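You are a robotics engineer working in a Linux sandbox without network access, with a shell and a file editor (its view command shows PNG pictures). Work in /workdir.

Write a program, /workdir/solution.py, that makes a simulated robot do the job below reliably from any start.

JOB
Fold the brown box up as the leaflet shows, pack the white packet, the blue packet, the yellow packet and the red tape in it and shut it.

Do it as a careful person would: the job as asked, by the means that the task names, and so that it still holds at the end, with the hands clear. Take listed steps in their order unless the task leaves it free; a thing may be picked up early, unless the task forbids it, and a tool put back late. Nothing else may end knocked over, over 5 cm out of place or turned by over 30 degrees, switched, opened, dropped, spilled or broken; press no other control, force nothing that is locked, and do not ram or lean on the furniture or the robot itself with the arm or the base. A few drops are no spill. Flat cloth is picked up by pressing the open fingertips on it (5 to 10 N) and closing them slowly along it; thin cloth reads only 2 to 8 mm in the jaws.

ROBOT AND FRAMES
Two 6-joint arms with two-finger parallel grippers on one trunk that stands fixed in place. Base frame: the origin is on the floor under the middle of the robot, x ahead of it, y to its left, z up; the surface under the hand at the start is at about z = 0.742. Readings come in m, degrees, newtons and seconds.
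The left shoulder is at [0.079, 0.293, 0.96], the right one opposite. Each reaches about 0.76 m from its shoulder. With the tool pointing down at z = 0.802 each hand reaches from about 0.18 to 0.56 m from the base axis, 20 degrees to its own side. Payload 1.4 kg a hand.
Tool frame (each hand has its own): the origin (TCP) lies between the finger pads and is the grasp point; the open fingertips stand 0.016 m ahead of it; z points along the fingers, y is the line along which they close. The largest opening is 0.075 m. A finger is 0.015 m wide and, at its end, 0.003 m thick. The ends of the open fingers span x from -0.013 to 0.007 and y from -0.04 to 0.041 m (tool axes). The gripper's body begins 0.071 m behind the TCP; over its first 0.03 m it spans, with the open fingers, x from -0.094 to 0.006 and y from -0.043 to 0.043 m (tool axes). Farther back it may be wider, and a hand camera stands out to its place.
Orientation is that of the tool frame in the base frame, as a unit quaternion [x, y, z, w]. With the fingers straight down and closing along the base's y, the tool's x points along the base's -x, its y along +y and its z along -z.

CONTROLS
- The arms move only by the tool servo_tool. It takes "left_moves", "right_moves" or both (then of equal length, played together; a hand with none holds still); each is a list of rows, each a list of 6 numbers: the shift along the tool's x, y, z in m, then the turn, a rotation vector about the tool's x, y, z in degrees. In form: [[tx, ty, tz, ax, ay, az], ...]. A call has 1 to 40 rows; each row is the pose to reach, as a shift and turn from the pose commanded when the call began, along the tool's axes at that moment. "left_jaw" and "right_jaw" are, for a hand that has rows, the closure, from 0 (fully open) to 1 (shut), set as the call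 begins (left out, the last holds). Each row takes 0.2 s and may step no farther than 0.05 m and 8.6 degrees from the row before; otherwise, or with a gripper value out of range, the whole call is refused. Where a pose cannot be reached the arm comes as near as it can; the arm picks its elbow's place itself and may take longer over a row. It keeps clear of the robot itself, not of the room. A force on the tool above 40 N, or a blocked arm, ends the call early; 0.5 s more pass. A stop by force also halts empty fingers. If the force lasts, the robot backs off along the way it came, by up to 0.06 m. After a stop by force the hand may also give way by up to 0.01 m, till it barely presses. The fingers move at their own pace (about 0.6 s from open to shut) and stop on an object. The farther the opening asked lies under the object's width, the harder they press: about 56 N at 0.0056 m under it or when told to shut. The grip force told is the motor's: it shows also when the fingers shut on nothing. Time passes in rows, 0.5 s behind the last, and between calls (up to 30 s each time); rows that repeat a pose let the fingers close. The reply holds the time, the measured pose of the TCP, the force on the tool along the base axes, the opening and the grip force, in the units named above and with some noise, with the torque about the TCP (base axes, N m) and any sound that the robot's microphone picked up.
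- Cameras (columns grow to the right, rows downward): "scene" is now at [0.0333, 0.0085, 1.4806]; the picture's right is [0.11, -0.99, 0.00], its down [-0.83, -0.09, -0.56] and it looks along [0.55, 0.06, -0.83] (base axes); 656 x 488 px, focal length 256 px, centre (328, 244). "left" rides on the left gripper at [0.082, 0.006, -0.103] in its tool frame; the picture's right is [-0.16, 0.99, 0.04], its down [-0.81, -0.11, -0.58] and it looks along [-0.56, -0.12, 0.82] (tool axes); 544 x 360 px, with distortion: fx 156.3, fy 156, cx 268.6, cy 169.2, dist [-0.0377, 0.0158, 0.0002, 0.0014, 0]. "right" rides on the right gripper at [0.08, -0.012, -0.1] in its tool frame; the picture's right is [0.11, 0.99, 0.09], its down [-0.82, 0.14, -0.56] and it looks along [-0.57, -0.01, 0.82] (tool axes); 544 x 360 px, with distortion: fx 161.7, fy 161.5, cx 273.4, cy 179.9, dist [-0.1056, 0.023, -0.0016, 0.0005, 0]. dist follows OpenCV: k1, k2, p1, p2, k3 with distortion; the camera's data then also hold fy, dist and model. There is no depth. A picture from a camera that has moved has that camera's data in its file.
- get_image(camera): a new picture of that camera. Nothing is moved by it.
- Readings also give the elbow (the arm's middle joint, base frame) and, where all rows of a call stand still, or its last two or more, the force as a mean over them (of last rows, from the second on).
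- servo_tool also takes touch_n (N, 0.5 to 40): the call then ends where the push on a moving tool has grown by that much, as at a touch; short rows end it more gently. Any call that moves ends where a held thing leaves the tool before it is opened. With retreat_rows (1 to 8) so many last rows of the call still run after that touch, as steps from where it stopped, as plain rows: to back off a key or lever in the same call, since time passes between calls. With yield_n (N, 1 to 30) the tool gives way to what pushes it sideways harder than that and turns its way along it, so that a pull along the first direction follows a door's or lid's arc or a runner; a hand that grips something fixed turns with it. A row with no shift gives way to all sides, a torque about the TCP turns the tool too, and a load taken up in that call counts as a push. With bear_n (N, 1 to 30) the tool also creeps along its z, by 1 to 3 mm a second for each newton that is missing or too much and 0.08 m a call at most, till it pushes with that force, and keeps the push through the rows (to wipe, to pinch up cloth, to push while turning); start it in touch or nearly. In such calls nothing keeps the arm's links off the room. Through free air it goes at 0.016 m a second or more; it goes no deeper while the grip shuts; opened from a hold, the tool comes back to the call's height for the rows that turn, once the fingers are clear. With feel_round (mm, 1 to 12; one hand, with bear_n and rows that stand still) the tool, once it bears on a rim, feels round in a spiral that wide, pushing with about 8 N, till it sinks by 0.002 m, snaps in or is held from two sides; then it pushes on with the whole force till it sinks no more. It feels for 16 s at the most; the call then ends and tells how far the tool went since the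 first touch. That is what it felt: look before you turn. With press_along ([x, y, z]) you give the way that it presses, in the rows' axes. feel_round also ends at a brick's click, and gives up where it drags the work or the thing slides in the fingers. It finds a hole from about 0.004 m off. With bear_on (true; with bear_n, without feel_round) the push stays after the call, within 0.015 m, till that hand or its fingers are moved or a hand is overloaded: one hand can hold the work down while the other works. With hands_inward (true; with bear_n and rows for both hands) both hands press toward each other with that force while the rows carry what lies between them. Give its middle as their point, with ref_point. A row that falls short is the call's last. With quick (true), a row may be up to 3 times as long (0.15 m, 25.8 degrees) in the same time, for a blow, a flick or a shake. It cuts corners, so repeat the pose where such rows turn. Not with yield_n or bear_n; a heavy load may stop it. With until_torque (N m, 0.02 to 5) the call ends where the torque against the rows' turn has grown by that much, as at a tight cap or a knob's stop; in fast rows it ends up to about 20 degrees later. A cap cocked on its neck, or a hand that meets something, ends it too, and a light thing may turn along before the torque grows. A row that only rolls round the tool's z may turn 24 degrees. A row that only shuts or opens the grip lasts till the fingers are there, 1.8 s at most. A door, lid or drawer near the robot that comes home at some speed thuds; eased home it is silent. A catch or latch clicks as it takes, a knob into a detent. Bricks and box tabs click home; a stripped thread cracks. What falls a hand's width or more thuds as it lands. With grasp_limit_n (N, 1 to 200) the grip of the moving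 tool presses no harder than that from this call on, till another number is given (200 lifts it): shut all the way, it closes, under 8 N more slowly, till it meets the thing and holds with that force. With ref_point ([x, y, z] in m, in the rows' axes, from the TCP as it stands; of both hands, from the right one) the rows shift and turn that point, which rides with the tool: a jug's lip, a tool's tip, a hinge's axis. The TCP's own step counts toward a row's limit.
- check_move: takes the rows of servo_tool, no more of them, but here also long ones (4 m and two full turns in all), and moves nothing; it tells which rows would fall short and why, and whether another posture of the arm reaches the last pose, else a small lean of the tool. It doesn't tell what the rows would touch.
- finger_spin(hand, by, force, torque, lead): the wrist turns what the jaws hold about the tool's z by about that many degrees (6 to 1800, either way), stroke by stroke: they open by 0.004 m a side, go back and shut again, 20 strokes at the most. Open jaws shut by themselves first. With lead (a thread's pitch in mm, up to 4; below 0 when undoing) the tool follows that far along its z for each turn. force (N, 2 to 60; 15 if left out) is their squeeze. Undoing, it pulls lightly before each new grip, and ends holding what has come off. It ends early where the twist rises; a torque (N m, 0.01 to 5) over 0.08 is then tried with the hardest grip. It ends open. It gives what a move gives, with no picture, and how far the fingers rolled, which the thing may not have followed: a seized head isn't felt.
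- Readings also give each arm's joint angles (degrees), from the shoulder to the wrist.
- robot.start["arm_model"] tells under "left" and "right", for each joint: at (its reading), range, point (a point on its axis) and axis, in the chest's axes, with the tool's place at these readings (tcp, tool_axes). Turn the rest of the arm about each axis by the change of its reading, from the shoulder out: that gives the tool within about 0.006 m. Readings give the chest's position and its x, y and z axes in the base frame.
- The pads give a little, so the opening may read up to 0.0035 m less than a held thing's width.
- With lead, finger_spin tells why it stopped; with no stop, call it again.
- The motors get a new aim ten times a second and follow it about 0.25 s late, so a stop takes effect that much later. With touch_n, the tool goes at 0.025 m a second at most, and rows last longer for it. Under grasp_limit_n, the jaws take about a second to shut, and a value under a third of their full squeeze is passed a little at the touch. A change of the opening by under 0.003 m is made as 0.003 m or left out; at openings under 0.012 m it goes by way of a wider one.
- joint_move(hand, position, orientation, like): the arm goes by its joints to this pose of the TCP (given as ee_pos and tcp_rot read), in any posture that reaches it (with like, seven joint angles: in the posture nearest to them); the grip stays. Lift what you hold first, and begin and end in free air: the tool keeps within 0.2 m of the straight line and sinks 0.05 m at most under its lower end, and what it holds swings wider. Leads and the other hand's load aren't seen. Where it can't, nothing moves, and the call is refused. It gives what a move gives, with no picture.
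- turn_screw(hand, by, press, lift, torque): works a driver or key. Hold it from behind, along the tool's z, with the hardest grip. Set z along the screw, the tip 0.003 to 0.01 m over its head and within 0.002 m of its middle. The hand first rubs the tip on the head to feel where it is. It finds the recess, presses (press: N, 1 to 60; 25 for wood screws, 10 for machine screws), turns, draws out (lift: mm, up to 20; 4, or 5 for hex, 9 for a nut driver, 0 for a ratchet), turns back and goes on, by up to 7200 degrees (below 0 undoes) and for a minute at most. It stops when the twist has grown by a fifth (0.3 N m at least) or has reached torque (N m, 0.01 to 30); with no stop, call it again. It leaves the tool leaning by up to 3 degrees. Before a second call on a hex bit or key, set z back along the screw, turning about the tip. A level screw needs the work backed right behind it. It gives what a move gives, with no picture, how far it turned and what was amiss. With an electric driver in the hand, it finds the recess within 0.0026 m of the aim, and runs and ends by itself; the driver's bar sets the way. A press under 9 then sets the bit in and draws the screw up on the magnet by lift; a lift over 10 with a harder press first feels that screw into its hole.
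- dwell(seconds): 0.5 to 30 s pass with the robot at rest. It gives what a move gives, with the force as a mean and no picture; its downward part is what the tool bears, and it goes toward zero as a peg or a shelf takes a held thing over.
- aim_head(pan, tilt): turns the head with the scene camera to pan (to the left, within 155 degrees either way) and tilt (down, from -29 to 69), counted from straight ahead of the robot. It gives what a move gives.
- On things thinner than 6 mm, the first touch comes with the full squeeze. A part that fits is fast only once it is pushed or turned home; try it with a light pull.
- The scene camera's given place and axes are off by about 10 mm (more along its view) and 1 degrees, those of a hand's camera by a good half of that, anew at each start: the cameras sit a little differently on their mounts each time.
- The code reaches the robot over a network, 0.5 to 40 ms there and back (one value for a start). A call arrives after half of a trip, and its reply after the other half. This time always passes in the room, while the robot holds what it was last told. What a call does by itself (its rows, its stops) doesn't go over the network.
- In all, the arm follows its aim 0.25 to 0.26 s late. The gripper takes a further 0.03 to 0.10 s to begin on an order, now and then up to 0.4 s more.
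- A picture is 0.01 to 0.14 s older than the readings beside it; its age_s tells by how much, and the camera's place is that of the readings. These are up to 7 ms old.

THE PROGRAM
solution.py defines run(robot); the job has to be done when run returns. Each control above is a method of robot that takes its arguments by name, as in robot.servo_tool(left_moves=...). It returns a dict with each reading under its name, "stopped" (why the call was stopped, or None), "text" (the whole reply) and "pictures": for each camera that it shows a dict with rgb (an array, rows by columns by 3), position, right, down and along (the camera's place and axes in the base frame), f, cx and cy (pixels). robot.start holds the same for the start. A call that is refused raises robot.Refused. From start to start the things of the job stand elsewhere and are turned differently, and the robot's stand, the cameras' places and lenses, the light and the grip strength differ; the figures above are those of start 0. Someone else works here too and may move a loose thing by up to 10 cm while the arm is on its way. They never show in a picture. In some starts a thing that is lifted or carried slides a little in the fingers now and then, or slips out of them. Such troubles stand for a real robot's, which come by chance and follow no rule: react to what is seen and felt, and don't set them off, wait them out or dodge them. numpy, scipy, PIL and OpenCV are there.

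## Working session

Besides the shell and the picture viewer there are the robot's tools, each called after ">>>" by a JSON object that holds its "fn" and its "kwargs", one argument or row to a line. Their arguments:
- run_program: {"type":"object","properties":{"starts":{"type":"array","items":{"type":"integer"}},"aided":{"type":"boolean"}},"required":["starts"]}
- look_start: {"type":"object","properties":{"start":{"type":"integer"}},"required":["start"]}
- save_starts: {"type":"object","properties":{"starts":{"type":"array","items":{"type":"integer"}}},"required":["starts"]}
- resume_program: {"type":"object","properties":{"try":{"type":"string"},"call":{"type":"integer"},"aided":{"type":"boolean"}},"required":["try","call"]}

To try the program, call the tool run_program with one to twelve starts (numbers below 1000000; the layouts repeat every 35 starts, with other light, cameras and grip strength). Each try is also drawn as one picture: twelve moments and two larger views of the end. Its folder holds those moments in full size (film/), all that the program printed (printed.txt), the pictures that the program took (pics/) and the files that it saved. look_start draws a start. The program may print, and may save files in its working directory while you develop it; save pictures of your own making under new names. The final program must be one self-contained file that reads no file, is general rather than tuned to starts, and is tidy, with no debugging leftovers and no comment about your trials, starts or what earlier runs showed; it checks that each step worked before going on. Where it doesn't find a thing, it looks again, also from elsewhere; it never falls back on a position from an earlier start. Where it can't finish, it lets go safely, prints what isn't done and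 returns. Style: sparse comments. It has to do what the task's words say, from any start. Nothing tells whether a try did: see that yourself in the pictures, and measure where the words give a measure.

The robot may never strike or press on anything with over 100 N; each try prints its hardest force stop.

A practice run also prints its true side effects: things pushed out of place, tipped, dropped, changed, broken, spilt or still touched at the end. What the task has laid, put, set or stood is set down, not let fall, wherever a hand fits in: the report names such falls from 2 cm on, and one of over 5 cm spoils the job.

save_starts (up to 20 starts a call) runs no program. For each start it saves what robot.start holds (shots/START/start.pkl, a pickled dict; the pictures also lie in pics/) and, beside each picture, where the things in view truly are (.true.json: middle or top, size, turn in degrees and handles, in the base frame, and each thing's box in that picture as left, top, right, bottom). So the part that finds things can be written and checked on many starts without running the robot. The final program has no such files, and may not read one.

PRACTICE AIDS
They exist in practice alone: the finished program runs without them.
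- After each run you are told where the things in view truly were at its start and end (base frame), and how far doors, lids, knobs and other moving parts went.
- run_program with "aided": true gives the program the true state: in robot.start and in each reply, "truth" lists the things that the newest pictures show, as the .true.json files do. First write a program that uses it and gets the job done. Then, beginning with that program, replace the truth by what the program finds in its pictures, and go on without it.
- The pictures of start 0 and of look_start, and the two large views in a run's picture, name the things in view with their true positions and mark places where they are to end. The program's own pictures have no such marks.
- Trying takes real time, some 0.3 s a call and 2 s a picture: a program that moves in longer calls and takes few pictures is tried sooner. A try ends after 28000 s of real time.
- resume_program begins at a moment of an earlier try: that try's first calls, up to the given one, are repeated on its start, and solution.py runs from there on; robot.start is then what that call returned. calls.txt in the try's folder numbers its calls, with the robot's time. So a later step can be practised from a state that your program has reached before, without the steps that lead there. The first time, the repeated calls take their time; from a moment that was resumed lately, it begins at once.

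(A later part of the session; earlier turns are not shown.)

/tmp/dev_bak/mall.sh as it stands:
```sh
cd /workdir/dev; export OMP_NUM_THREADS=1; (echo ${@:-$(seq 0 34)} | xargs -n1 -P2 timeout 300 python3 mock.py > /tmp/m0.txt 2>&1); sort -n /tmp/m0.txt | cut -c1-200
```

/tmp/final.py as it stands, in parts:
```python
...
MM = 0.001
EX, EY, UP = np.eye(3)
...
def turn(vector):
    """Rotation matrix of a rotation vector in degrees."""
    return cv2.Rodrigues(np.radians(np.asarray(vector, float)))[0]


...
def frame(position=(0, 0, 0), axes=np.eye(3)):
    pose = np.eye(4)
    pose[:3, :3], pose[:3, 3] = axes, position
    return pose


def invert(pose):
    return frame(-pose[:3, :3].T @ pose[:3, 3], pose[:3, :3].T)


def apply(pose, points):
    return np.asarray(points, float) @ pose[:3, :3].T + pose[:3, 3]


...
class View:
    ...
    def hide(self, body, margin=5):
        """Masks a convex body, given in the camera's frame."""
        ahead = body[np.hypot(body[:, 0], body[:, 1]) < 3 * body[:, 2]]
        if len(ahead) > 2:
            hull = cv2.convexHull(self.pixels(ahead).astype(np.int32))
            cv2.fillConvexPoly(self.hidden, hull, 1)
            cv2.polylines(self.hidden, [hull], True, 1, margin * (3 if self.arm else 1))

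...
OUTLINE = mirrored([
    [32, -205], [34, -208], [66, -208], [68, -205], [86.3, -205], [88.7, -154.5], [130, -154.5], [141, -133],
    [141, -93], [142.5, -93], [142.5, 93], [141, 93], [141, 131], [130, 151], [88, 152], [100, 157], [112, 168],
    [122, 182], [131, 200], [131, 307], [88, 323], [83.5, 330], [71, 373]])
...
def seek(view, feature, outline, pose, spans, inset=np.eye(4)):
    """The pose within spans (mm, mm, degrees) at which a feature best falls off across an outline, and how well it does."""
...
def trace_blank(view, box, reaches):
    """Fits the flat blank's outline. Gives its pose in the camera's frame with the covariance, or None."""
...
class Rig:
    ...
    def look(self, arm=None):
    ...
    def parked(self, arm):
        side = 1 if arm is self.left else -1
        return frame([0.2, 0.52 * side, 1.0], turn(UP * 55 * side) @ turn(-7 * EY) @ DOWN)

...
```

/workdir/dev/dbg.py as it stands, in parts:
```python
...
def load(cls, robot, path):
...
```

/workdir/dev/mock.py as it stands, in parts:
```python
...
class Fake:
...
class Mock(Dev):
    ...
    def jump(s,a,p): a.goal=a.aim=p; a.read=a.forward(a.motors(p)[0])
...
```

```bash
cd /workdir/dev; cat vis.py
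```

```text
from carton import *

# ---------------------------------------------------------------- pictures


class View:
    """A picture with its camera."""

    def __init__(self, picture):
        self.rgb = np.asarray(picture["rgb"], np.float32)
        self.focal = np.array([picture["f"], picture.get("fy", picture["f"])])
        self.centre = np.array([picture["cx"], picture["cy"]]) - 0.5
        self.dist = np.array(picture.get("dist", np.zeros(5)), float)
        u, _, v = np.linalg.svd(np.stack([picture["right"], picture["down"], picture["along"]], 1))
        self.given = self.pose = frame(picture["position"], u @ v)
        self.arm = self.angles = None
        self.hidden = np.zeros(self.rgb.shape[:2], np.uint8)

    @property
    def camera(self):
        return self.arm.name if self.arm else "scene"

    @property
    def shrink(self):
        return 2 if self.arm else 1

    def placed(self, head, play=0):
        """The camera's true pose."""
        arm = self.arm
        if arm is None:
            return self.given @ head
        return arm.base(self.angles) @ arm.forward(self.angles + arm.offsets + play) @ arm.bracket @ arm.mount

    def hide(self, body, margin=5):
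        """Masks a convex body, given in the camera's frame."""
        ahead = body[np.hypot(body[:, 0], body[:, 1]) < 3 * body[:, 2]]
        if len(ahead) > 2:
            hull = cv2.convexHull(self.pixels(ahead).astype(np.int32))
            cv2.fillConvexPoly(self.hidden, hull, 1)
            cv2.polylines(self.hidden, [hull], True, 1, margin * (3 if self.arm else 1))

    def pixels(self, local):
        depth = np.maximum(local[..., 2], 1e-3)
        if not self.dist.any():
            return np.float32(self.centre) + np.float32(self.focal) * local[..., :2] / depth[..., None]
        x, y = local[..., 0] / depth, local[..., 1] / depth
        k1, k2, p1, p2, k3 = self.dist
        r = np.minimum(x * x + y * y, 9)
        scale = 1 + r * (k1 + r * (k2 + r * k3))
        return self.centre + self.focal * np.stack([x * scale + 2 * p1 * x * y + p2 * (r + 2 * x * x),
                                                    y * scale + 2 * p2 * x * y + p1 * (r + 2 * y * y)], -1)

    def project(self, points):
        return self.pixels(apply(invert(self.pose), points))

    def shows(self, local, border=4):
        pixels = self.pixels(local)
        framed = np.all((pixels > border) & (pixels < np.array(self.rgb.shape[1::-1]) - border), -1)
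        return framed & (local[..., 2] > 0.02) & (np.hypot(local[..., 0], local[..., 1]) < 2 * local[..., 2])


def sample(image, pixels):
    pixels = np.asarray(pixels, np.float32)
    if pixels.ndim == 2:
        return sample(image, pixels[None])[0]
    return cv2.remap(image, pixels[..., 0], pixels[..., 1], cv2.INTER_LINEAR, borderMode=cv2.BORDER_REPLICATE)


OUTLINE = mirrored([
    [32, -205], [34, -208], [66, -208], [68, -205], [86.3, -205], [88.7, -154.5], [130, -154.5], [141, -133],
    [141, -93], [142.5, -93], [142.5, 93], [141, 93], [141, 131], [130, 151], [88, 152], [100, 157], [112, 168],
    [122, 182], [131, 200], [131, 307], [88, 323], [83.5, 330], [71, 373]])
LEAFLET = mirrored([[210, 0], [210, 307]])
STAND = frame(axes=turn(-90 * UP) @ turn(59.7 * EX))
TABLE = np.array([[0, -408], [545, -408], [545, 408], [0, 408]], float)


def seek(view, feature, outline, pose, spans, inset=np.eye(4)):
    """The pose within spans (mm, mm, degrees) at which a feature best falls off across an outline, and how well it does."""
    points, ways = rim(outline, 14)
    feature = np.where(view.hidden, np.nan, cv2.GaussianBlur(feature, (0, 0), 0.7)).astype(np.float32)

    def scan(pose, spans, step):
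        margin = np.cross(UP, ways) * max(step, 4)
        pairs = apply(inset, np.vstack([points + margin, points - margin]) * MM)
        shifts = corners(*(np.arange(-span, span + 1, step) for span in spans[:2]), [0]) * MM
        seen, found = invert(view.pose) @ pose, []
        for yaw in np.arange(-spans[2], spans[2] + 0.01, step / 3):
            spin = about(pairs.mean(0), UP, yaw)
            local = np.float32(shifts @ seen[:3, :3].T)[:, None] + np.float32(apply(seen @ spin, pairs))
            scores = np.nan_to_num(np.tanh(np.subtract(*np.hsplit(sample(feature, view.pixels(local)), 2)))).mean(1)
            found.append((pose @ frame(shifts[scores.argmax()]) @ spin, scores.max()))
        return sorted(found, key=lambda entry: -entry[1])

    closer = [scan(rough, (20, 20, 4), 4)[0] for rough, _ in scan(pose, spans, min(9, spans[0] / 10))[:10]]
    return scan(max(closer, key=lambda entry: entry[1])[0], (6, 6, 1.5), 1.5)[0]


def trace_blank(view, box, reaches):
    """Fits the flat blank's outline. Gives its pose in the camera's frame with the covariance, or None."""
    pose = invert(view.pose) @ box
    inner = apply(pose, [[x, y, 0] for x in np.linspace(-0.06, 0.06, 9) for y in np.linspace(-0.15, 0.3, 30)])
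    if view.shows(inner).sum() < 20:
        return None
    colours = sample(view.rgb, view.pixels(inner[view.shows(inner)]))
    card = np.median(colours[colours.sum(1) >= 0.6 * np.percentile(colours.sum(1), 85)], 0)
    warmth = (view.rgb[..., 0] - view.rgb[..., 2]) / max(card[0] - card[2], 20)
    points, ways = rim(OUTLINE)
    points = (points + 1.5 * UP) * MM
    for reach in reaches:
        local = apply(pose, points)
        pixels = view.pixels(local)
        along = unit(view.pixels(apply(pose, points + ways * MM)) - pixels)
        normals = along[:, ::-1] * [-1, 1]
        steps = np.arange(-reach - 2, reach + 2.1, 0.5)
        lines = pixels[:, None] + steps[:, None] * normals[:, None]
        profile = sum(sample(warmth, lines + k * along[:, None]) for k in (-1, 0, 1)) / 3
        fall = -2 * ndimage.gaussian_filter1d(profile, 1.5, axis=1, order=1)
        peak, row = fall[:, 4:-4].argmax(1) + 4, np.arange(len(points))
        before, top, after = fall[row, peak - 1], fall[row, peak], fall[row, peak + 1]
        shift = steps[peak] + 0.25 * np.clip((before - after) / (before - 2 * top + after - 1e-9), -2, 2)
        found = pixels + shift[:, None] * normals
        good = view.shows(local) & (top > 0.1) & (top >= before) & (top >= after) & (sample(view.hidden, found) == 0)
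        if good.sum() < 60:
            return None
        trace = points[good], found[good], normals[good]
        fit = least_squares(lambda x: np.r_[misfit(view, nudge(x) @ pose, trace), x[:3] * reach * 0.03],
                            np.zeros(6), loss="cauchy", f_scale=max(reach / 6, 0.4))
        pose = nudge(fit.x) @ pose
    close = np.abs(misfit(view, pose, trace)) < 0.7
    if close.sum() < max(60, 0.6 * (view.shows(local) & (sample(view.hidden, pixels) == 0)).sum()):
        return None
    slopes = np.stack([misfit(view, nudge(0.1 * e) @ pose, trace) - misfit(view, pose, trace) for e in np.eye(6)], 1)
    return pose, np.linalg.inv(100 * slopes[close].T @ slopes[close])


def misfit(view, pose, trace):
    points, found, normals = trace
    return ((view.pixels(apply(pose, points)) - found) * normals).sum(1)


def six(pose):
    return np.r_[pose[:3, 3] / MM, turn_vector(pose[:3, :3])]


PLAY = np.array([0.12, 0.06, 0.06, 0.15, 0.15, 0.2])


def calibrate(arms, box, traced):
    """Fits the arms' errors, the cameras' mounts and the blank's pose to the traced views."""
    arm_spread = [0.6, 0.6, 0.5, 3, 2, 4, 3, 4, 9, 0.4, 0.3, 0.3, 20, 20, 10, 0.3, 0.6, 0.05]
    spread = np.array(2 * arm_spread + [8, 8, 18, 1, 1, 1] + [40, 40, 15, 5])

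    weights = []
    for view, (_, doubt) in traced:
        still = view.placed(np.eye(4))
        moves = np.array([six(invert(view.placed(np.eye(4), play)) @ still) for play in np.diag(PLAY)])
        weights.append(np.linalg.cholesky(np.linalg.inv(doubt + moves.T @ moves)).T)

    def misses(x):
        x = x * spread
        for arm, part in zip(arms, (x[:18], x[18:36])):
            foot = frame(arm.points[0] - 0.03 * UP)
            arm.offsets, arm.mount, arm.shift = part[:6], nudge(part[6:12]), part[12:15] * MM
            arm.foot = foot @ frame(axes=turn(part[15:] - 0.65 * EY)) @ invert(foot)
        head, place = nudge(x[36:42]), box @ nudge([*x[42:45], 0, 0, x[45]])
        return head, place, np.array([weight @ six(invert(view.placed(head)) @ place @ invert(seen))
                                      for weight, (view, (seen, _)) in zip(weights, traced)])

    def residuals(x):
        seen, homes = misses(x)[2].ravel(), [frame([0.35, arm.points[0][1], 0.85], DOWN) for arm in arms]
        return np.concatenate([seen, x] + [(arm.to_true(home) - home)[:3, 3] / 0.006 for arm, home in zip(arms, homes)])

    x = least_squares(residuals, np.zeros(len(spread)), loss="soft_l1", f_scale=3).x
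    return misses(x)
```

```bash
cd /workdir/dev; cat job.py
```

```text
from pack import *

# ---------------------------------------------------------------- the job

PACKING = ("red tape", "white packet", "blue packet", "yellow packet")


class Job(Packer):
    working = ()  # the creases that a mishap may have changed

    def possible(self, moves, pose, without=(), demand=0.3):
        """Whether the moves would have roomy ways with the box at a pose."""
        kept, self.demand, self.ignored = (self.box, self.things), demand, without
        self.place(Carton(pose, self.box.angles))
        try:
            for move, *arguments in moves:
                ways = next(move(*arguments))
                if move == self.carry:
                    self.things[arguments[0]] = self.things[arguments[0]].moved(ways[0].motion)
            return True
        except NoWay:
            return False
        finally:
            (self.box, self.things), self.demand, self.ignored = kept, 0.0, ()

    def act(self, move, *arguments):
        steps = move(*arguments)
        self.planned(move, arguments, next(steps))  #D next(steps)
        try:
            next(steps, None)
            self.setbacks = 0
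        except (NoWay, Setback) as setback:  #D except (NoWay, Setback):
            log('  SETBACK', setback)  #D
            self.setbacks += 1
            self.withdraw()
            self.watch({name: self.box.angles[name] for name in self.working}, still=True)
            self.park(*self.arms)
            self.watch({name: self.box.angles[name] for name in self.working})

    def do(self, *move, then=()):
        """Makes a move; first brings the box to where it, and if possible the later ones, can be made."""
        for _ in range(8):
            try:
                for later, *arguments in then:
                    next(later(*arguments))
                return self.act(*move)
            except NoWay as lack:
                log('  no way', lack, WHYS); WHYS.clear()  #D
                if not any(self.make_way([move, *then], demand) for demand in (0.3, 0.05)):
                    if not then:
                        raise
                    then = ()
        raise Failed("the box doesn't get to a place where it can be worked on")

    def make_way(self, moves, demand=0.3):
        """Slides the box to where the moves can be made, and first takes the things out of its way."""
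        for course, swept in self.courses():
            blocking = self.blocking(swept)
            clearing = [(self.carry, name, partial(self.spots, swept=swept)) for name in blocking]
            if self.possible(moves, course[-1], blocking, demand) and self.possible([(self.drag, course)], course[0], blocking, demand) \
                    and self.possible(clearing, course[0], demand=0.0):
                log('  course', six(course[-1])[[0, 1, 5]], blocking)  #D
                with suppress(NoWay):
                    for move in clearing:
                        self.act(*move)
                    if not self.blocking(swept):
                        self.act(self.drag, course)
                return True
        return False

    def centre(self):
        """Slides the box to a handier place, if there is one."""
        for course, swept in self.courses():
            if self.awkwardness(course[-1]) < self.awkwardness(course[0]) - 0.04:
                if not self.blocking(swept) and self.possible([(self.drag, course)], course[0]):
                    return self.act(self.drag, course)

    def crease(self, name, enough, held):
        self.working = [name]
        for _ in range(18):
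            angle = self.box.crease(name)[2]
            if angle >= enough * (1 - 0.05 * self.whim):
                self.whim = 0
                return
            move = self.fold_ear if "ear" in name else self.lay_over if angle > 58 and name in SIDES else self.stroke, name, held
            if self.whim > 0.7 and angle < 58:
                self.make_way([move])
            self.do(*move)
            self.whim = min(self.whim + 0.4, 1.2) if self.box.crease(name)[2] < angle + 4 else 0
        raise Failed(f"the {name} doesn't stay folded")

    def front(self):
        mends = [(self.lock_front, 0), (self.mend_front,), (self.lock_front, -45), (self.lock_front, 45)]
        for tries in range(14):
            self.working = STANDING
            wall, bend = self.box.angles["front wall"], self.box.angles["wall top"] + self.box.angles["inner wall"]
            if bend > 160:
                if self.clicks >= 2 or not mends:
                    return
                self.do(*mends.pop(0))
            elif bend > 42:
                self.do(self.roll_front)
            elif wall > 26:
                self.do(self.crease_top)
            else:
                self.crease("inner wall", min(10 + 3 * tries, 19), 50)
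                self.working = STANDING
                self.do(self.raise_front)
        raise Failed("the front wall doesn't lock")

    def prepare(self):
        for arm in self.arms:
            self.jump(arm, arm.forward(np.r_[arm.inverse(arm.read)[0][0], arm.inverse(self.parked(arm))[0][1:]]))
            self.jump(arm, self.parked(arm))
        if not any(self.survey() for _ in range(3)):
            raise Failed("the cameras don't agree on the blank")
        self.census()

    def fold_tray(self):
        sides = SIDES[::1 if self.box.pose[0, 3] < 0.39 else -1]
        for side in sides[::1 if self.possible([(self.stroke, sides[0], 150)], self.box.pose, demand=0.0) else -1]:
            self.crease(side, 83, 150)
            self.centre()
        for ear in ("left front", "right front", "left back", "right back"):
            self.crease(ear + " ear", 77, 150)
        self.front()

    def fold_lid(self):
        self.centre()
        for side in ("left", "right"):
            self.crease(side + " wing", 89, 165)
        self.crease("flap", 45, 97)
        self.working = COVER
        for _ in range(4):
            self.do(self.raise_back, then=[(self.shut,)])
            if self.box.angles["back wall"] > 28:
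                return
        raise Failed("the back wall doesn't come up")

    def pack(self):
        self.working, relayed = (), []
        for _ in range(30):
            if missing := self.census():
                raise Failed("not found: the " + ", the ".join(missing))
            loose = [name for name in PACKING if not self.packed(self.things[name])]
            for name in self.unsettled - set(loose):
                self.unsettled.remove(name)
                with suppress(NoWay):
                    self.act(self.carry, name, self.slots)
                break
            else:
                if not loose:
                    return
                self.pack_one(loose, relayed)
        raise Failed("the things don't get into the box")

    def pack_one(self, loose, relayed):
        """Takes one of the things into the box, or else nearer to it."""
        moves = [(self.carry, name, places) for places in (self.slots, self.spots) for name in loose]
        moves = [move for move in moves if relayed.count(move) < 2] + [(self.slide, name) for name in loose]
        for move in moves:
            with suppress(NoWay):
                self.act(*move)
                relayed += [move] * (self.spots in move)
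                return
        if not any(self.make_way([move], 0.15) for move in moves):
            raise Failed("no hand gets at the " + " or the ".join(loose))

    def close(self):
        self.working, pressed = COVER, False
        for left in range(8, -1, -1):
            total = self.box.angles["back wall"] + self.box.angles["lid"]
            tucked = self.box.angles["flap"] > (45 if total > 174 else 78)
            if tucked and total > (174 if pressed else 179):
                return
            pressed = tucked and total > 166
            if left:
                self.do(self.press_lid if pressed else self.shut)
        raise Failed("the lid doesn't stay shut")

    def work(self):
        stages = {"find the box": self.prepare, "fold its walls": self.fold_tray, "fold its lid": self.fold_lid,
                  "pack it": self.pack, "shut it": self.close}
        try:
            for task in list(stages):
                stages[task]()
                del stages[task]
        except Exception as trouble:
            self.ended(trouble)  #D
            print(f"Not done: {', '.join(stages)} ({trouble}).")
        if self.table is not None:
            with suppress(Failed, self.robot.Refused):
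                if stages:
                    self.withdraw()
                self.park(*self.arms)


def run(robot):
    Job(robot).work()
```

```bash
cd /workdir/dev; cat watch.py; ps aux | grep mock | head; cat mall.sh; ls /tmp/mock | head -50
```

```text
from plan import *

# ---------------------------------------------------------------- looking

INSIDE = np.array([[-70, -68], [70, 76]])  # mm of the floor that the wings and the flap leave free
STANDING = {"front wall": 90, "wall top": 90, "inner wall": 90}
LOCKED = dict.fromkeys([*STANDING, "left side", "right side", "left front ear", "right front ear"], 90)


class Watcher(Planner):
    def __init__(self, robot):
        super().__init__(robot)
        self.box = self.table = None
        self.things, self.tints, self.lenses, self.unsettled = {}, {}, {}, set()

    def packed(self, thing):
        local = apply(invert(self.box.pose), thing.cloud)[:, :2] / MM
        return np.all(local > INSIDE[0] - 9) and np.all(local < INSIDE[1] + 9)

    def place(self, box):
        """Takes the box to be elsewhere, with what is in it."""
        motion = box.pose @ invert(self.box.pose)
        self.things = {name: thing.moved(motion) if self.packed(thing) else thing for name, thing in self.things.items()}
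        self.box = box

    def vantages(self, arm, points, region, low, high):
        """Free poses in a region, with their postures, from which a hand's camera sees most of some points."""
        random, cloud = np.random.default_rng(0), np.vstack([self.clutter(), self.box.cloud()])
        others = [self.shape(self.other(arm), self.parked(self.other(arm)), 0.075)]
        for tries in range(8000):
            place = apply(region, random.uniform(low, high))
            heading = np.degrees(np.arctan2(*(place - arm.points[0])[1::-1]))
            pitch, lean, roll = random.uniform([-55, -40, -95], [15, 40, 95])
            pose = frame(place, turn(heading * UP) @ turn(pitch * EY) @ turn(lean * EX) @ turn(roll * UP) @ DOWN)
            seen = apply(invert(pose @ arm.bracket), points)
            x, y = (seen[:, :2] / np.maximum(seen[:, 2:], 1e-3)).T
            if np.mean((np.abs(x) < 1.5) & (y > -0.95) & (y < np.where(np.abs(x) > 0.9, 0.8, 0))) > 0.62 - tries / 50000:
                angles, margin = arm.inverse(pose)
                if margin > 6 and arm.steadiness(angles) > 0.15 and self.room(arm, angles, 0.075, cloud, cloud, others) > 1.3:
                    yield angles, pose

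    def survey_poses(self, arm):
        """Poses that show the blank to the hand's camera with the joints set as differently as may be."""
        edge = apply(self.box.pose, rim(OUTLINE, 15)[0] * MM)
        found = list(islice(self.vantages(arm, edge, self.box.pose, [-0.1, -0.3, 0.09], [0.18, 0.3, 0.18]), 80))
        chosen = found[:1]
        while len(chosen) < min(7, len(found)):
            chosen.append(max(found, key=lambda f: min(np.linalg.norm((f[0] - c[0]) / [20, 25, 30, 25, 25, 60]) for c in chosen)))
        return [pose for _, pose in sorted(chosen, key=lambda c: c[0][5])]

    def find_table(self, view):
        near = self.box.pose @ frame([-0.22, 0.08, -CARD / 2 * MM], turn(180 * UP))
        leaflet, score = seek(view, 5 * np.log(view.rgb.min(2) + 10), LEAFLET, near, (150, 280, 39), STAND)
        table, _ = seek(view, 3 * np.log(view.rgb.sum(2) + 30), TABLE, leaflet @ frame([-0.355, 0, 0]), (30, 30, 3))
        log('table %.2f %.2f' % (score, _), six(table), six(invert(table) @ leaflet))  #D
        self.furnish(table, leaflet)

    def furnish(self, table, leaflet):
        """Sets up what the arms keep clear of: the leaflet and whatever may stand beyond the table's ends."""
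        self.table = table
        self.leaflet = apply(leaflet @ STAND, corners(np.linspace(-210, 210, 29), np.linspace(0, 307, 21), [0]) * MM)
        low = corners(range(-150, 500, 20), (435, 455, 480, 505, 540, 580, 630, 690), [0])
        low[:, 2] = np.clip(low[:, 1] - 425, 15, 80)
        tall = apply(STAND, corners(np.linspace(-210, 210, 15), np.linspace(0, 330, 14), [0])) + [275, 700, 0]
        beyond = np.vstack([low[(low[:, 0] < 300) | (low[:, 1] < 500)], tall]) * MM
        self.beyond = apply(table, np.vstack([beyond, beyond * [1, -1, 1]]))

    def find_blank(self):
        for least, (pan, tilt) in product((0.36, 0.27), ((-15, 60), (5, 55), (-30, 52))):
            self.robot.aim_head(pan=pan, tilt=tilt)
            view = self.look()
            warmth = 15 * (view.rgb[..., 0] - view.rgb[..., 2]) / (view.rgb.sum(2) + 30)
            box, score = seek(view, warmth, OUTLINE, frame([0.45, 0, 0.7435], turn(180 * UP)), (300, 480, 180))
            log('blank %.2f' % score)  #D
            if score > least:
                self.box = Carton(box)
                self.find_table(view)
                return view
        raise Failed("the box's blank is not in sight")

    def survey(self):
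        """Finds the blank and uses it as a target to calibrate the arms and cameras. Tells whether that worked."""
        views, box = [self.find_blank()], self.box.pose
        for arm in self.arms:
            for pose in self.survey_poses(arm):
                with suppress(NoWay, Setback):
                    self.travel(arm, Stance(pose, 0.075))
                    views.append(self.look(arm))
            self.park(arm)
        views.append(self.look())
        for reaches in ((30, 25, 16, 10, 6, 3, 2), (12, 6, 3, 2, 2)):
            traced = [(view, trace) for view in views if (trace := trace_blank(view, box, reaches if view.arm else (5, 3, 2)))]
            if sum(view.arm is None for view, _ in traced) < 2:
                return False
            self.head, box, misses = calibrate(self.arms, box, traced)
            for _ in range(3):
                if np.abs(misses).max() > 3.5:
                    worst = traced[np.abs(misses).max(1).argmax()][0].arm
                    fewer = [traced[:k] + traced[k + 1:] for k, (view, _) in enumerate(traced) if view.arm is worst]
                    traced = min(fewer, key=lambda rest: np.abs(calibrate(self.arms, box, rest)[2]).sum())
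                    self.head, box, misses = calibrate(self.arms, box, traced)
            for view in views:
                view.pose = view.placed(self.head)
        self.box = Carton(box)
        self.find_table(views[0])
        for arm in self.arms:
            arm.goal = arm.pose
        for camera in ("scene", "left", "right"):
            own = [view for view in views if view.camera == camera]
            self.tints[camera], self.lenses[camera] = tints(own, self.box, self.table), min(own, key=lambda view: view.hidden.sum())
        log('survey', len(traced), np.abs(misses).max(1), box[:3, 3] * 1000, turn_vector(box[:3, :3]))  #D
        counts = [sum(view.arm is arm for view, _ in traced) for arm in (None, *self.arms)]
        return np.abs(misses).max() < 5 and np.all(np.greater(counts, (1, 2, 2)))

    def evidence(self, arm=None):
        view = self.look(arm)
        return Evidence(view, self.table, self.tints[view.camera])

    def peek(self, points, merit, earlier):
        """Looks at some points from the best new place, if any has merit."""
        found, middle = [], frame(points.mean(0))
        for arm in self.arms:
            view, ready = copy(self.lenses[arm.name]), self.out(arm)
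            for _, pose in islice(self.vantages(arm, points, middle, [-0.17, -0.17, 0.06], [0.1, 0.17, 0.17]), 80):
                view.pose = pose @ arm.bracket @ arm.mount
                novelty = min(0.15, *(gap(view.pose, each.view.pose)[0] for each in earlier)) / 0.15
                found.append((merit(view) * novelty * (1 + ready), arm, pose))
        for worth, arm, pose in sorted(found, key=lambda entry: -entry[0])[:5]:
            if worth > 0.02:
                with suppress(NoWay, Setback):
                    self.park(self.other(arm))
                    self.travel(arm, Stance(pose, 0.075))
                    return [self.evidence(arm)]
        return []

    def watch(self, angles=(), still=False, fixed=()):
        """Sees how the box and the things are now. The angles are those expected of the creases just worked on; the fixed ones are known."""
        angles, fixed = dict(angles), dict(fixed)
        if self.clicks and self.box.bent(angles).angles["inner wall"] > 60:
            fixed.update(LOCKED)
        expected = self.box.bent({**angles, **fixed})
        names = [name for name, panel in PANELS.items() if name not in fixed and (name in angles or "ear" in name and angles.get(panel.parent, 0) > 80)]
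        evidence = [self.evidence(arm) for arm in self.arms if self.out(arm) and not arm.push.any()] + [self.evidence()]
        for peeks in range(4):
            fit = Fit(evidence, expected).run(names, fixed)
            if fit.agreed < 0.62:
                fit = max(fit, Fit(evidence, expected).roam().run(names, fixed), key=lambda each: each.score(each.box))
            unsure = sorted((name for name in fit.leads if fit.doubt(name) > 4.5 + 1.5 * peeks), key=fit.doubt)
            self.watched(fit, evidence, expected, names, fixed, unsure)  #D
            self.place(fit.box)
            if still or peeks == 3 or fit.agreed > 0.62 and len(evidence) > 1 and not unsure:
                break
            if unsure and fit.agreed > 0.62:
                more = self.peek(self.box.cloud(unsure)[::8], lambda view: sum(sharpness(view, self.box, name) ** 0.5 for name in unsure) ** 2, evidence)
            else:
                more = self.peek(self.box.cloud(["floor"])[::8], lambda view: edges(view, self.box)[2].mean(), evidence)
            if not more:
                break
            evidence += more
        if fit.agreed < 0.4 and not still:
            raise Failed("the box is not to be seen as it should be")
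        return self.spot(self.sightings(evidence), self.things)

    def sightings(self, evidence):
        return [Sighting(each, self.table, self.box, [self.leaflet] + [self.box.cloud([name]) for name in PANELS]) for each in evidence]

    def spot(self, sightings, names, tumbled=False):
        """Finds things, first where they were. Gives the names of those that are seen."""
        free = cdist(apply(self.table, GRID.reshape(-1, 3))[:, :2], self.leaflet[::2, :2]).min(1).reshape(GRID.shape[:2]) > 0.025
        seen = set()
        for name in names:
            thing, finds = self.things.get(name), []
            if thing:
                place = six(invert(self.table) @ thing.pose)[[0, 1, 5]] * [MM, MM, 1]
                finds = [(locate(sightings, thing, place, (6, 3, 1.5)), 0.45)]
                if finds[0][0].shown < 0.5 and self.packed(thing) and not tumbled:
                    continue
                finds[0][0].colour += 2 * max(finds[0][0].fit - 0.45, 0)
            if not thing or finds[0][0].fit < 0.8:
                faces = [np.take(SIZES[name], order) for order in ((0, 1, 2), (0, 2, 1), (1, 2, 0))[:3 if tumbled else 1]]
                places = [*likely_places(sightings, name, free), *(find.place for find, _ in finds)]
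                finds += [(locate(sightings, Thing(name, np.eye(4), size), place), 0.62) for size in faces for place in places]
            find, least = max(finds, key=lambda entry: entry[0].fit - entry[1] - 9 * (entry[0].shown < 0.5 or entry[0].colour < 0.1))
            if find.fit > least and find.shown >= 0.5 and find.colour >= 0.1:
                seen.add(name)
                now = Thing(name, self.table @ frame(find.place * [1, 1, 0], turn(find.place[2] * UP)), find.size)
                if PANELS["floor"].outside(apply(invert(self.box.pose), now.pose[:3, 3]) / MM) < 0:
                    now = now.moved(frame(CARD * MM * UP))
                if not thing or find.shown > 1.8 or np.any(np.greater(gap(thing.pose, now.pose), (0.005, 8))):
                    self.things[name] = now
            self.spotted(name, find, name in seen)  #D
        return seen

    def census(self):
        """Looks for all the things, if need be from several places. Gives the names of those that are not found."""
        def merit(view):
            local = apply(invert(view.pose), points)
            steepness = (view.pose[2, 3] - self.table[2, 3]) / np.linalg.norm(local, axis=1)
            return np.mean(view.shows(local) * (sample(view.hidden, view.pixels(local)) == 0) * steepness ** 2)

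        self.park(*self.arms)
        sightings = self.sightings([self.evidence()])
        missing = set(SIZES) - self.spot(sightings, SIZES)
        places = [self.things[name].pose for name in self.things if name in missing]
        for place in places + [self.box.pose] + [self.table @ frame(place) for place in corners((0.1, 0.28), (0.3, 0, -0.25), [0])]:
            if not missing:
                break
            points = apply(place, corners((-0.05, 0, 0.05), (-0.05, 0, 0.05), [0.02]))
            sightings += self.sightings(self.peek(points, merit, sightings))
            missing -= self.spot(sightings, missing, True)
        return missing
agent    19833  0.0  0.0   3528  2412 ?        S    23:13   0:00 xargs -n1 -P2 timeout 900 python3 mock.py
agent    19837  0.0  0.0   7696  3252 ?        S    23:13   0:00 timeout 900 python3 mock.py 16
agent    19838  0.0  0.0   7696  3240 ?        S    23:13   0:00 timeout 900 python3 mock.py 51
agent    19904  0.0  0.0   4320  2652 ?        S    23:15   0:00 grep mock
cd /workdir/dev; export OMP_NUM_THREADS=1; (echo ${@:-$(seq 0 34)} | xargs -n1 -P2 timeout 900 python3 mock.py > /tmp/m0.txt 2>&1); sort -n /tmp/m0.txt | cut -c1-200
0
1
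10
103
11
12
121
13
138
14
15
16
17
18
19
2
20
21
22
23
24
25
26
27
28
29
3
30
31
32
33
34
35
37
39
4
40
41
43
44
46
47
49
5
50
51
52
53
54
55
```

```bash
cd /workdir/dev; cat dbg.py; cat s2.py; ls ../shots | tr '\n' ' '
```

```text
from job import *
import pickle, os, re, time
np.set_printoptions(precision=1, suppress=True, linewidth=220)
SHORT={'right side':'Rs','left side':'Ls','right front ear':'RFe','left front ear':'LFe','right back ear':'RBe','left back ear':'LBe','front wall':'fw','wall top':'top','inner wall':'in','back wall':'bw','lid':'lid','right wing':'Rw','left wing':'Lw','flap':'flap'}
def pname(t): return t['name'][10:].replace('lid ','')
class Spy:
    fine=False
    def __init__(self, robot, calls=0):
        self.r, self.calls, self.start, self.Refused, self.truth = robot, calls, robot.start, robot.Refused, robot.start.get('truth')
        self.known={t['name']:t for t in self.truth or []}; self.age={}
    def __getattr__(self, name):
        def call(**k):
            self.calls += 1
            reply = getattr(self.r, name)(**k)
            self.truth = reply.get('truth'); self.reply={k:v for k,v in reply.items() if k!='pictures'}; self.time=reply.get('time_s',0)
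            self.known.update({t['name']:t for t in self.truth or []}); self.age.update({t['name']:self.calls for t in self.truth or []})
            extra = [l[:150] for l in reply['text'].split('\n') if not re.match(r'(left|right)(_| joints)|time_s|chest|head|taken|stops so far|stopped in', l)]
            if extra or reply['stopped']: log('  #', self.calls, name, (reply['stopped'] or '')[:120], extra)
            return reply
        return call
    def moved(self,*a): pass
    def state(self):
        out = []
        for t in self.truth or []:
            if t['name'] == 'brown box': out.insert(0, "box%.0f,%.0f/%.0f"%(*np.array(t['centre'][:2])*1000,t['yaw'])+('/T%.0f'%t['tilt'] if t['tilt']>1 else ''))
            elif pname(t) in SHORT and 'now' in t: out.append(f"{SHORT[pname(t)]}={t['now']:.{int(Spy.fine and pname(t) in STANDING)}f}")
            elif t['name'] in SIZES: out.append(t['name'][0].upper()+"=%.0f,%.0f,%.0f/%.0f"%(*np.array(t['centre'])*1000,t['yaw'])+('/T%.0f'%t['tilt'] if t.get('tilt',0)>2 else ''))
        return ' '.join(out[:1] + sorted(o for o in out[1:]))
def state_of(rig):
    d={k: v for k, v in rig.__dict__.items() if k not in ('arms','left','right','robot','views')}
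    d['lenses']={k:pack_view(v,0) for k,v in rig.lenses.items()}; d.pop('fault',0); d['box']=(rig.box.pose,rig.box.angles); d['things']={n:(t.pose,t.size) for n,t in rig.things.items()}
    return rig.robot.calls,d,[dict(a.__dict__) for a in rig.arms],rig.robot.known
def save(rig, name=None):
    if rig.box is None: return
    os.makedirs('st',exist_ok=True); pickle.dump(state_of(rig), open(f'st/{name or rig.robot.calls}.pkl', 'wb'))
def load(cls, robot, path):
    f='/workdir/runs/' + path.replace('/','/st/') + '.pkl'
    if os.path.exists(f): calls, d, arms, known = pickle.load(open(f, 'rb'))
    else: r=pickle.load(open(f.replace('/st/','/rec/'),'rb')); calls, d, arms, known = r['state']; d['box']=r.get('fit',d['box'])
    rig = cls.__new__(cls); rig.__dict__.update(d); rig.arms = []
    if robot: rig.robot = Spy(robot, calls); rig.robot.known={**known,**rig.robot.known}
    for a in arms:
        arm = Arm.__new__(Arm); arm.__dict__.update(a); rig.arms.append(arm)
    rig.left, rig.right = rig.arms
    rig.lenses={k:unpack_view(v) for k,v in d.get('lenses',{}).items()}; rig.box=Carton(*rig.box); rig.things={n:Thing(n,*v) for n,v in rig.things.items()}
    return rig
LAST=set()
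def tell(rig, what, *arms):
    global LAST
    B = invert(rig.box.pose); f=lambda v:','.join(f'{x:.0f}' for x in v)
    now=[w for w in rig.robot.state().replace('=-0','=0').split()]
    new=[w for w in now if w not in LAST and not (w.endswith('=0') and not any(l.startswith(w[:-1]) for l in LAST))]
    LAST={l for l in LAST if '=' in l and not any(l.split('=')[0]==w.split('=')[0] for w in now)}|set(now)
    log(f'  {rig.robot.calls} {what}:', *[f"{a.name[0]} {f(apply(B, a.pose[:3,3])*1000)} e{f(B[:3,:3]@(a.pose-a.goal)[:3,3]*1000)} F{f(B[:3,:3]@a.force)}"+(f" o{a.opening*1000:.1f}" if a.opening>.0005 else '') for a in arms], '|', *new)
def true_box(rig):
    angles=dict(rig.box.angles); pose=rig.box.pose
    for t in rig.robot.known.values():
        if pname(t) in angles and 'now' in t: angles[pname(t)]=t['now']
        if t['name']=='brown box': pose=rig.off@frame([*t['centre'][:2],pose[2,3]],turn(UP*t['yaw']))
    return Carton(pose,angles)
def true_thing(rig,name,like=None):
    t=rig.robot.known[name]; P=rig.off@frame([*t['centre'][:2],rig.table[2,3]],turn(UP*t['yaw']))
    if like is not None:
        P=min((P@frame(axes=turn(UP*a)) for a in (range(360) if 'tape' in name else (0,180))),key=lambda p:gap(p,like)[1]); P[2,3]=like[2,3]
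    return Thing(name,P)
def describe(w):
    return w.arm.name[0]+str(tuple(round(float(x)) for x in (*getattr(w,'dbg',()),*(getattr(w,k) for k in ('along','flip','lean','tilt') if hasattr(w,k))))).replace(' ','')+'%.1f'%w.ease
class Dev(Job):
    quiet=(); snaps=()
    def snap(self,*cams):
        os.makedirs('my',exist_ok=True)
        for c in cams or ('scene','left','right'):
            im=np.asarray(self.robot.get_image(camera=c)['pictures'][c]['rgb'])[...,::-1]; cv2.imwrite(f'my/{self.robot.calls%1000:03d}_{c}.png',im)
    def say(self,w,way):
        if w in self.snaps: self.snap(*self.snaps[w].split())
        if w in self.quiet: return
        if isinstance(way,Arm): return tell(self,w,way)
        a=way.arm; f=apply(invert(true_box(self).pose@invert(self.box.pose)@way.hinge if self.robot.truth else way.hinge)@a.pose,[[0,a.opening/2,0],[0,-a.opening/2,0]])[:,1:]*1000
        tell(self,w+" "+','.join('%.0f'%x for x in f[np.argsort(f[:,0])].ravel()),a)
    def planned(self,move,args,ways):
        WHYS.clear()
        if self.robot.calls: save(self)
        log(f'{self.robot.calls} {move.__name__}',*[a if isinstance(a,(str,int,float)) else getattr(a,'__name__','') for a in args],*map(describe,ways if isinstance(ways,tuple) else [ways]),*([six(args[0][-1])[[0,1,5]]] if move.__name__=='drag' else []))
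    def ended(self,e):
        import traceback
        log('END',self.robot.calls,repr(e),WHYS,[(f.name,f.lineno) for f in traceback.extract_tb(e.__traceback__)][-5:]); self.fault=e
    def watched(self,fit,evidence,expected,names,fixed,unsure):
        r=self.robot; b=fit.box; out=f'  {r.calls} see{len(evidence)} {fit.agreed:.2f}'
        shift=six(invert(expected.pose)@b.pose)[[0,1,5]]
        if np.abs(shift).max()>6: out+=' moved%.0f,%.0f/%.0f'%tuple(shift)
        T=None
        if r.truth:
            if not hasattr(self,'off'): t=r.known['brown box']; self.off=b.pose@invert(frame([*t['centre'][:2],b.pose[2,3]],turn(UP*t['yaw'])))
            T=true_box(self); e=six(invert(T.pose)@b.pose)[[0,1,5]]; fresh={pname(t) for t in r.truth}|{pname({'name':k}) for k,c in r.age.items() if c>r.calls-3}
            if np.abs(e*[1,1,2]).max()>4: out+=' POSE!%.0f,%.0f/%.0f'%tuple(e)
        for n in NAMES[1:]:
            bad=T and n in fresh and abs(T.angles[n]-b.angles[n])>8 and n not in fixed
            if n in fit.leads or bad: out+=f' {SHORT[n]}={b.angles[n]:.0f}'+(f'/{T.angles[n]:.0f}' if T and n in fresh else '')+'!'*bool(bad)+(f'?{fit.doubt(n):.0f}' if n in unsure else '')
        log(out); self.record('box',evidence,dict(angles=expected.angles,names=names,fixed=fixed,fit=(b.pose,b.angles)))
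    def record(self,kind,evidence,more):
        os.makedirs('rec',exist_ok=True)
        pickle.dump(dict(kind=kind,views=[pack_view(e.view) for e in evidence],state=state_of(self),age=dict(self.robot.age),**more),open(f'rec/{self.robot.calls}.pkl','wb'))
    def spotted(self,name,find,seen):
        r=self.robot; e=np.zeros(3)
        if r.truth and hasattr(self,'off') and name in self.things and r.age.get(name,0)>r.calls-3: e=six(invert(true_thing(self,name,self.things[name].pose).pose)@self.things[name].pose)[[0,1,5]]
        if np.abs(e).max()>7 or find.shown>.5 and find.fit<.6: log(f'  {r.calls} spot {name[0]} {seen} fit {find.fit:.2f} shown {find.shown:.1f} col {find.colour:.2f}',e)
    def census(self):
        if self.robot.truth and not hasattr(self,'off'): t=self.robot.known['brown box']; self.off=self.box.pose@invert(frame([*t['centre'][:2],self.box.pose[2,3]],turn(UP*t['yaw'])))
        c=self.robot.calls; missing=Job.census(self)
        if missing or self.robot.calls>c+4: log('  census',self.robot.calls-c,missing)
        return missing
    def sightings(self,evidence):
        if evidence and not os.path.exists(f'rec/{self.robot.calls}.pkl'): self.record('thing',evidence,{})
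        return Job.sightings(self,evidence)
def pack_view(v,k=1): return dict(rgb=cv2.imencode('.png',(k*v.rgb).astype(np.uint8))[1],focal=v.focal,centre=v.centre,dist=v.dist,given=v.given,pose=v.pose,arm=getattr(v.arm,'name',v.arm),angles=v.angles,hidden=np.packbits(v.hidden))
def unpack_view(d):
    v=View.__new__(View); v.__dict__.update(d); v.rgb=(v.rgb if v.rgb.ndim==3 else cv2.imdecode(v.rgb,1)).astype(np.float32); v.hidden=np.unpackbits(v.hidden).reshape(v.rgb.shape[:2]); return v
from s1 import *
import vis
s,V=views_of(sys.argv[1]); box=s.box.pose
for reaches in ((30, 25, 16, 10, 6, 3, 2), (12, 6, 3, 2, 2)):
    traced = [(view, trace) for view in V if (trace := trace_blank(view, box, reaches if view.arm else (5, 3, 2)))]
    s.head, box, misses = calibrate(s.arms, box, traced)
    for view in V: view.pose = view.placed(s.head)
for k,(v,t) in enumerate(traced):
    if v.camera=='right':
        h,b,m=calibrate(s.arms,box,traced[:k]+traced[k+1:]); a=s.right
        print(k,np.abs(m).max(1)[8:],a.offsets,a.shift*1000,six(a.mount),b[:3,3]*1000)
0 1 10 11 12 13 14 15 16 17 18 19 2 20 21 22 23 24 25 253 26 27 28 288 29 3 30 300 301 302 303 304 305 306 307 308 309 31 310 311 312 313 32 323 33 34 35 358 36 393 4 428 5 51 6 63 7 70 8 9 
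```

```bash
cd /workdir/dev; cat s1.py; ls ../runs | tail -30; ls ../runs/106_start278/pics | head -8; ls ../runs | grep 218; df -h /workdir | tail -1; sed -n 1,132p rig.py
```

```text
from mock import *
import json,glob
def views_of(run):
    d=f'/workdir/runs/{run}'; k=min(int(os.path.basename(f)[:-4]) for f in glob.glob(d+'/st/*.pkl'))
    s=load(Mock,None,f'{run}/{k}'); s.robot=Fake(None); V=[]
    for a in s.arms: a.fit=(a.offsets,six(a.mount),a.shift*1000); a.offsets,a.foot,a.mount,a.shift=np.zeros(6),np.eye(4),np.eye(4),np.zeros(3); s.jump(a,s.parked(a)); a.opening=.075
    s.head=np.eye(4)
    for f in sorted(glob.glob(d+'/pics/*.json'),key=lambda f:int(os.path.basename(f).split('_')[0]))[3:]:
        p=json.load(open(f)); p['rgb']=cv2.imread(f[:-4]+'png')[...,::-1]; c=f[:-5].split('_')[-1]
        if c=='scene' and V and not V[-1].arm and len(V)==1: V=[]
        s.robot.get_image=lambda camera:dict(text='',pictures={camera:p})
        V.append(s.look(getattr(s,c,None)))
        if c=='scene' and len(V)>3: break
    return s,V
if __name__=='__main__':
    s,V=views_of(sys.argv[1]); box=s.box.pose
    for a in s.arms: print(a.fit)
    for reaches in ((30, 25, 16, 10, 6, 3, 2), (12, 6, 3, 2, 2)):
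        traced = [(view, trace) for view in V if (trace := trace_blank(view, box, reaches if view.arm else (5, 3, 2)))]
        s.head, box, misses = calibrate(s.arms, box, traced)
        for view in V: view.pose = view.placed(s.head)
    for (v,t),m in zip(traced,misses):
        if v.camera==sys.argv[2]: print(v.angles,m,six(v.given@t[0]@invert(box)@frame(box[:3,3]))-np.r_[box[:3,3]*1000,0,0,0], six(invert(box)@v.pose@t[0]))
102_start0
103_start210
103_start213
103_start218
103_start221
103_start223
103_start226
103_start227
103_start239
103_start241
103_start243
105_start249
105_start256
105_start260
105_start263
105_start265
105_start268
105_start269
105_start271
105_start272
105_start463
106_start261
106_start262
106_start273
106_start275
106_start277
106_start278
106_start279
106_start339
m
000_left.json
000_left.png
000_right.json
000_right.png
000_scene.json
000_scene.png
007_scene.json
007_scene.png
103_start218
/dev/vda        252G   11G   72G  13% /
from spot import *

# ---------------------------------------------------------------- robot

SEEN_FINGER = np.array([[3, 0, 0], [-4, 0, 0], [3, 3, 0], [-4, 3, 0], [8, 0, -70], [8, 34, -70], [-35, 0, -70], [-35, 28, -70], [5, 5, -90], [-60, 0, -90]]) * MM
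SEEN_PALM = corners((-94, 8), (-48, 48), (-85, -125)) * MM
PLATE = corners((-0.06, 0.125), (-0.405, 0.405), [0.893])


class Rig:
    def __init__(self, robot):
        self.robot = robot
        start = robot.start
        self.arms = [Arm(name, start["arm_model"][name], start["chest position"]) for name in ("left", "right")]
        self.left, self.right = self.arms
        self.head, self.clicks = np.eye(4), 0
        self.note(start)
        for arm in self.arms:
            arm.aim = arm.goal = arm.read
            arm.bracket = invert(arm.read) @ View(start["pictures"][arm.name]).given

    def note(self, reply):
        for arm in self.arms:
            axes = Rotation.from_quat(reply[arm.name + "_tcp_rot"]).as_matrix()
            arm.read = frame(reply[arm.name + "_ee_pos"], axes) @ TIP
            arm.opening, arm.force = reply[arm.name + "_opening"], np.array(reply[arm.name + "_wrist_force"])
        return self.hear(reply)

    def hear(self, reply):
        self.clicks += sum(line.count("click") for line in reply["text"].splitlines() if line.startswith("heard"))
        return reply

    def dwell(self, seconds):
        self.note(self.robot.dwell(seconds=seconds))

    def shape(self, arm, pose, opening):
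        angles = arm.solve(pose)[0]
        return Shape(arm, angles, opening, arm.base(angles))

    def look(self, arm=None):
        name = arm.name if arm else "scene"
        view = View(self.hear(self.robot.get_image(camera=name))["pictures"][name])
        if arm:
            angles = arm.inverse(view.given @ invert(arm.bracket))[0]
            view.arm, view.angles = arm, angles + arm.sag(angles) - SAG * arm.torques(angles, arm.push)
        view.pose = view.placed(self.head)
        view.hide(apply(invert(view.pose), PLATE))
        for other in self.arms:
            if other is arm:
                finger = SEEN_FINGER + EY * arm.opening / 2
                for body in (SEEN_PALM, finger, finger * [1, -1, 1]):
                    view.hide(apply(invert(arm.bracket @ arm.mount), body))
            else:
                for body in self.shape(other, other.pose, other.opening).bodies():
                    view.hide(apply(invert(view.pose), body))
        return view

    def jump(self, arm, pose):
        tcp = arm.forward(arm.motors(pose)[0]) @ invert(TIP)
        try:
            self.note(self.robot.joint_move(hand=arm.name, position=tcp[:3, 3].tolist(),
                                            orientation=Rotation.from_matrix(tcp[:3, :3]).as_quat().tolist()))
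        except self.robot.Refused:
            arm.aim, arm.goal = arm.read, arm.pose
            raise Setback(f"the {arm.name} arm doesn't get to its place")
        arm.aim, arm.goal = tcp @ TIP, pose

    def send(self, rows, jaws=None, **options):
        """Plays rows of motor-side poses."""
        count = max(len(r) for r in rows.values())
        rows = {arm: r + [r[-1]] * (count - len(r)) for arm, r in rows.items()}
        for first in range(0, count, 40):
            call = dict(options)
            for arm, poses in rows.items():
                steps = [TIP @ invert(arm.aim) @ pose @ invert(TIP) for pose in poses[first:first + 40]]
                call[arm.name + "_moves"] = [[*map(float, s[:3, 3]), *map(float, turn_vector(s[:3, :3]))] for s in steps]
                if jaws and arm in jaws:
                    call[arm.name + "_jaw"] = float(np.clip(1 - jaws[arm] / 0.075, 0, 1))
            reply = self.note(self.robot.servo_tool(**call))
            short = reply["stopped"] or "out of reach" in reply["text"]
            for arm, poses in rows.items():
                arm.aim = poses[first:first + 40][-1]
            for arm in self.arms if reply["stopped"] else rows if short else ():
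                arm.aim, arm.goal, arm.push = arm.read, arm.pose, np.zeros(6)
            self.robot.moved(self, {a: p[first:first + 40] for a, p in rows.items()}, reply)  #D
            if short:
                break
        return reply

    def move(self, paths, speed=0.08, jaws=None, wait=0, **options):
        """Moves the fingertips in straight lines. A path's entry is a pose, or a pose with the force to push with."""
        paths = {arm: [(arm.goal, arm.push)] + [w if isinstance(w, tuple) else (w, np.zeros(6))
                                                for w in (p if isinstance(p, list) else [p])] for arm, p in paths.items()}
        rows, last = {arm: [] for arm in paths}, {arm: arm.motors(arm.goal)[0] for arm in paths}
        for k in range(1, max(map(len, paths.values()))):
            legs = {arm: (*p[min(k - 1, len(p) - 1)], *p[min(k, len(p) - 1)]) for arm, p in paths.items()}
            count = int(1 + max(max(gap(a, b)[0] / (0.2 * speed), gap(a, b)[1] / 7 + np.linalg.norm(f - g) / 4)
                                for a, f, b, g in legs.values()))
            for arm, (a, f, b, g) in legs.items():
                for share in np.arange(1, count + 1) / count:
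                    arm.goal, arm.push = blend(a, b, share), f + share * (g - f)
                    angles, give = arm.motors(arm.goal, arm.push)
                    arm.lead, last[arm] = np.clip(arm.lead + 2 * (angles - last[arm]), -FRICTION, FRICTION), angles
                    rows[arm].append(arm.forward(angles + give + arm.lead))
        return self.send({arm: r + r[-1:] * wait for arm, r in rows.items()}, jaws, **options)

    def swing(self, arm, pose, route=(), opening=None):
        """Moves by the joints, through the postures of a route. Near the table the hand sinks only slowly."""
        stops = [arm.inverse(arm.aim)[0], *(angles - arm.offsets for angles in route), arm.motors(pose)[0]]
        arm.goal, arm.push, arm.lead = pose, np.zeros(6), np.clip(stops[-1] - stops[-2], -FRICTION, FRICTION)
        stops[-1], rows = stops[-1] + arm.lead, []
        for a, b in zip(stops, stops[1:]):
            for count in range(1, 200):
                poses = [arm.forward(angles) for angles in np.linspace(a, b, count + 1)]
                if all(np.all(np.less(gap(p, q), (0.035, 8))) and min(p[2, 3], 0.9) - q[2, 3] < 0.013 for p, q in zip(poses, poses[1:])):
                    break
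            rows += poses[1:] + poses[-1:]
        return self.send({arm: rows}, None if opening is None else {arm: opening})

    def settle(self, arm, pose, within=0.001, tries=3):
        for _ in range(tries):
            miss = pose[:3, 3] - arm.pose[:3, 3]
            if np.linalg.norm(miss) < within:
                break
            self.move({arm: frame(miss) @ arm.goal}, wait=1)

    def parked(self, arm):
        side = 1 if arm is self.left else -1
        return frame([0.2, 0.52 * side, 1.0], turn(UP * 55 * side) @ turn(-7 * EY) @ DOWN)

    def out(self, arm):
        return gap(arm.goal, self.parked(arm))[0] > 0.02
```

```bash
cd /workdir/dev; cat > s3.py <<'EOF'
from mock import *
import json,glob,time
s=load(Mock,None,'106_start261/304'); s.robot=Fake(None)
for a in s.arms: a.offsets,a.foot,a.mount,a.shift=np.zeros(6),np.eye(4),np.eye(4),np.zeros(3); s.jump(a,s.parked(a)); a.opening=.075
s.head=np.eye(4)
def first(run):
    f=sorted(glob.glob(f'/workdir/runs/{run}/pics/*scene.json'))[1]
    p=json.load(open(f)); p['rgb']=cv2.imread(f[:-4]+'png')[...,::-1]
    s.robot.get_image=lambda camera:dict(text='',pictures={camera:p})
    return s.look()
if __name__=='__main__':
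  for run in sys.argv[1:]:
    view=first(run); out=[run]
    for k in range(2):
        warmth = 15 * (view.rgb[..., 0] - view.rgb[..., 2]) / (view.rgb.sum(2) + 30)
        box, score = seek(view, warmth, OUTLINE, frame([0.45, 0, 0.7435], turn(180 * UP)), (300, 480, 180))
        out+=['%.2f'%score, trace_blank(view,box,(5,3,2)) is not None]
        view.hide(apply(invert(view.pose)@box,np.c_[OUTLINE,0*OUTLINE[:,0]]*MM))
    print(*out,'sat %.2f'%(view.rgb.min(2)>250).mean(),flush=True)
EOF
OMP_NUM_THREADS=1 python3 s3.py 103_start218 106_start278 106_start261 106_start279 105_start269 103_start210; rm -f ../view/a.png; python3 - <<'EOF'
import cv2,glob,numpy as np
d='/workdir/runs/103_start218/pics/'
fs=sorted(glob.glob(d+'*png')); print([f.split('/')[-1] for f in fs])
a=cv2.imread(fs[3]); l=cv2.imread(d+'000_left.png'); r=cv2.imread(d+'000_right.png')
im=np.zeros((720,1200,3),np.uint8); im[:488,:656]=a; im[:360,656:]=l; im[360:,656:]=r
cv2.imwrite('/workdir/view/a.png',im)
EOF
```

```text
103_start218 0.30 False 0.26 False sat 0.56
106_start278 0.38 True 0.32 False sat 0.00
106_start261 0.42 True 0.35 False sat 0.00
106_start279 0.54 True 0.34 False sat 0.00
105_start269 0.79 True 0.29 False sat 0.00
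103_start210 0.70 True 0.32 False sat 0.00
['000_left.png', '000_right.png', '000_scene.png', '007_scene.png', '010_scene.png', '013_scene.png']
```

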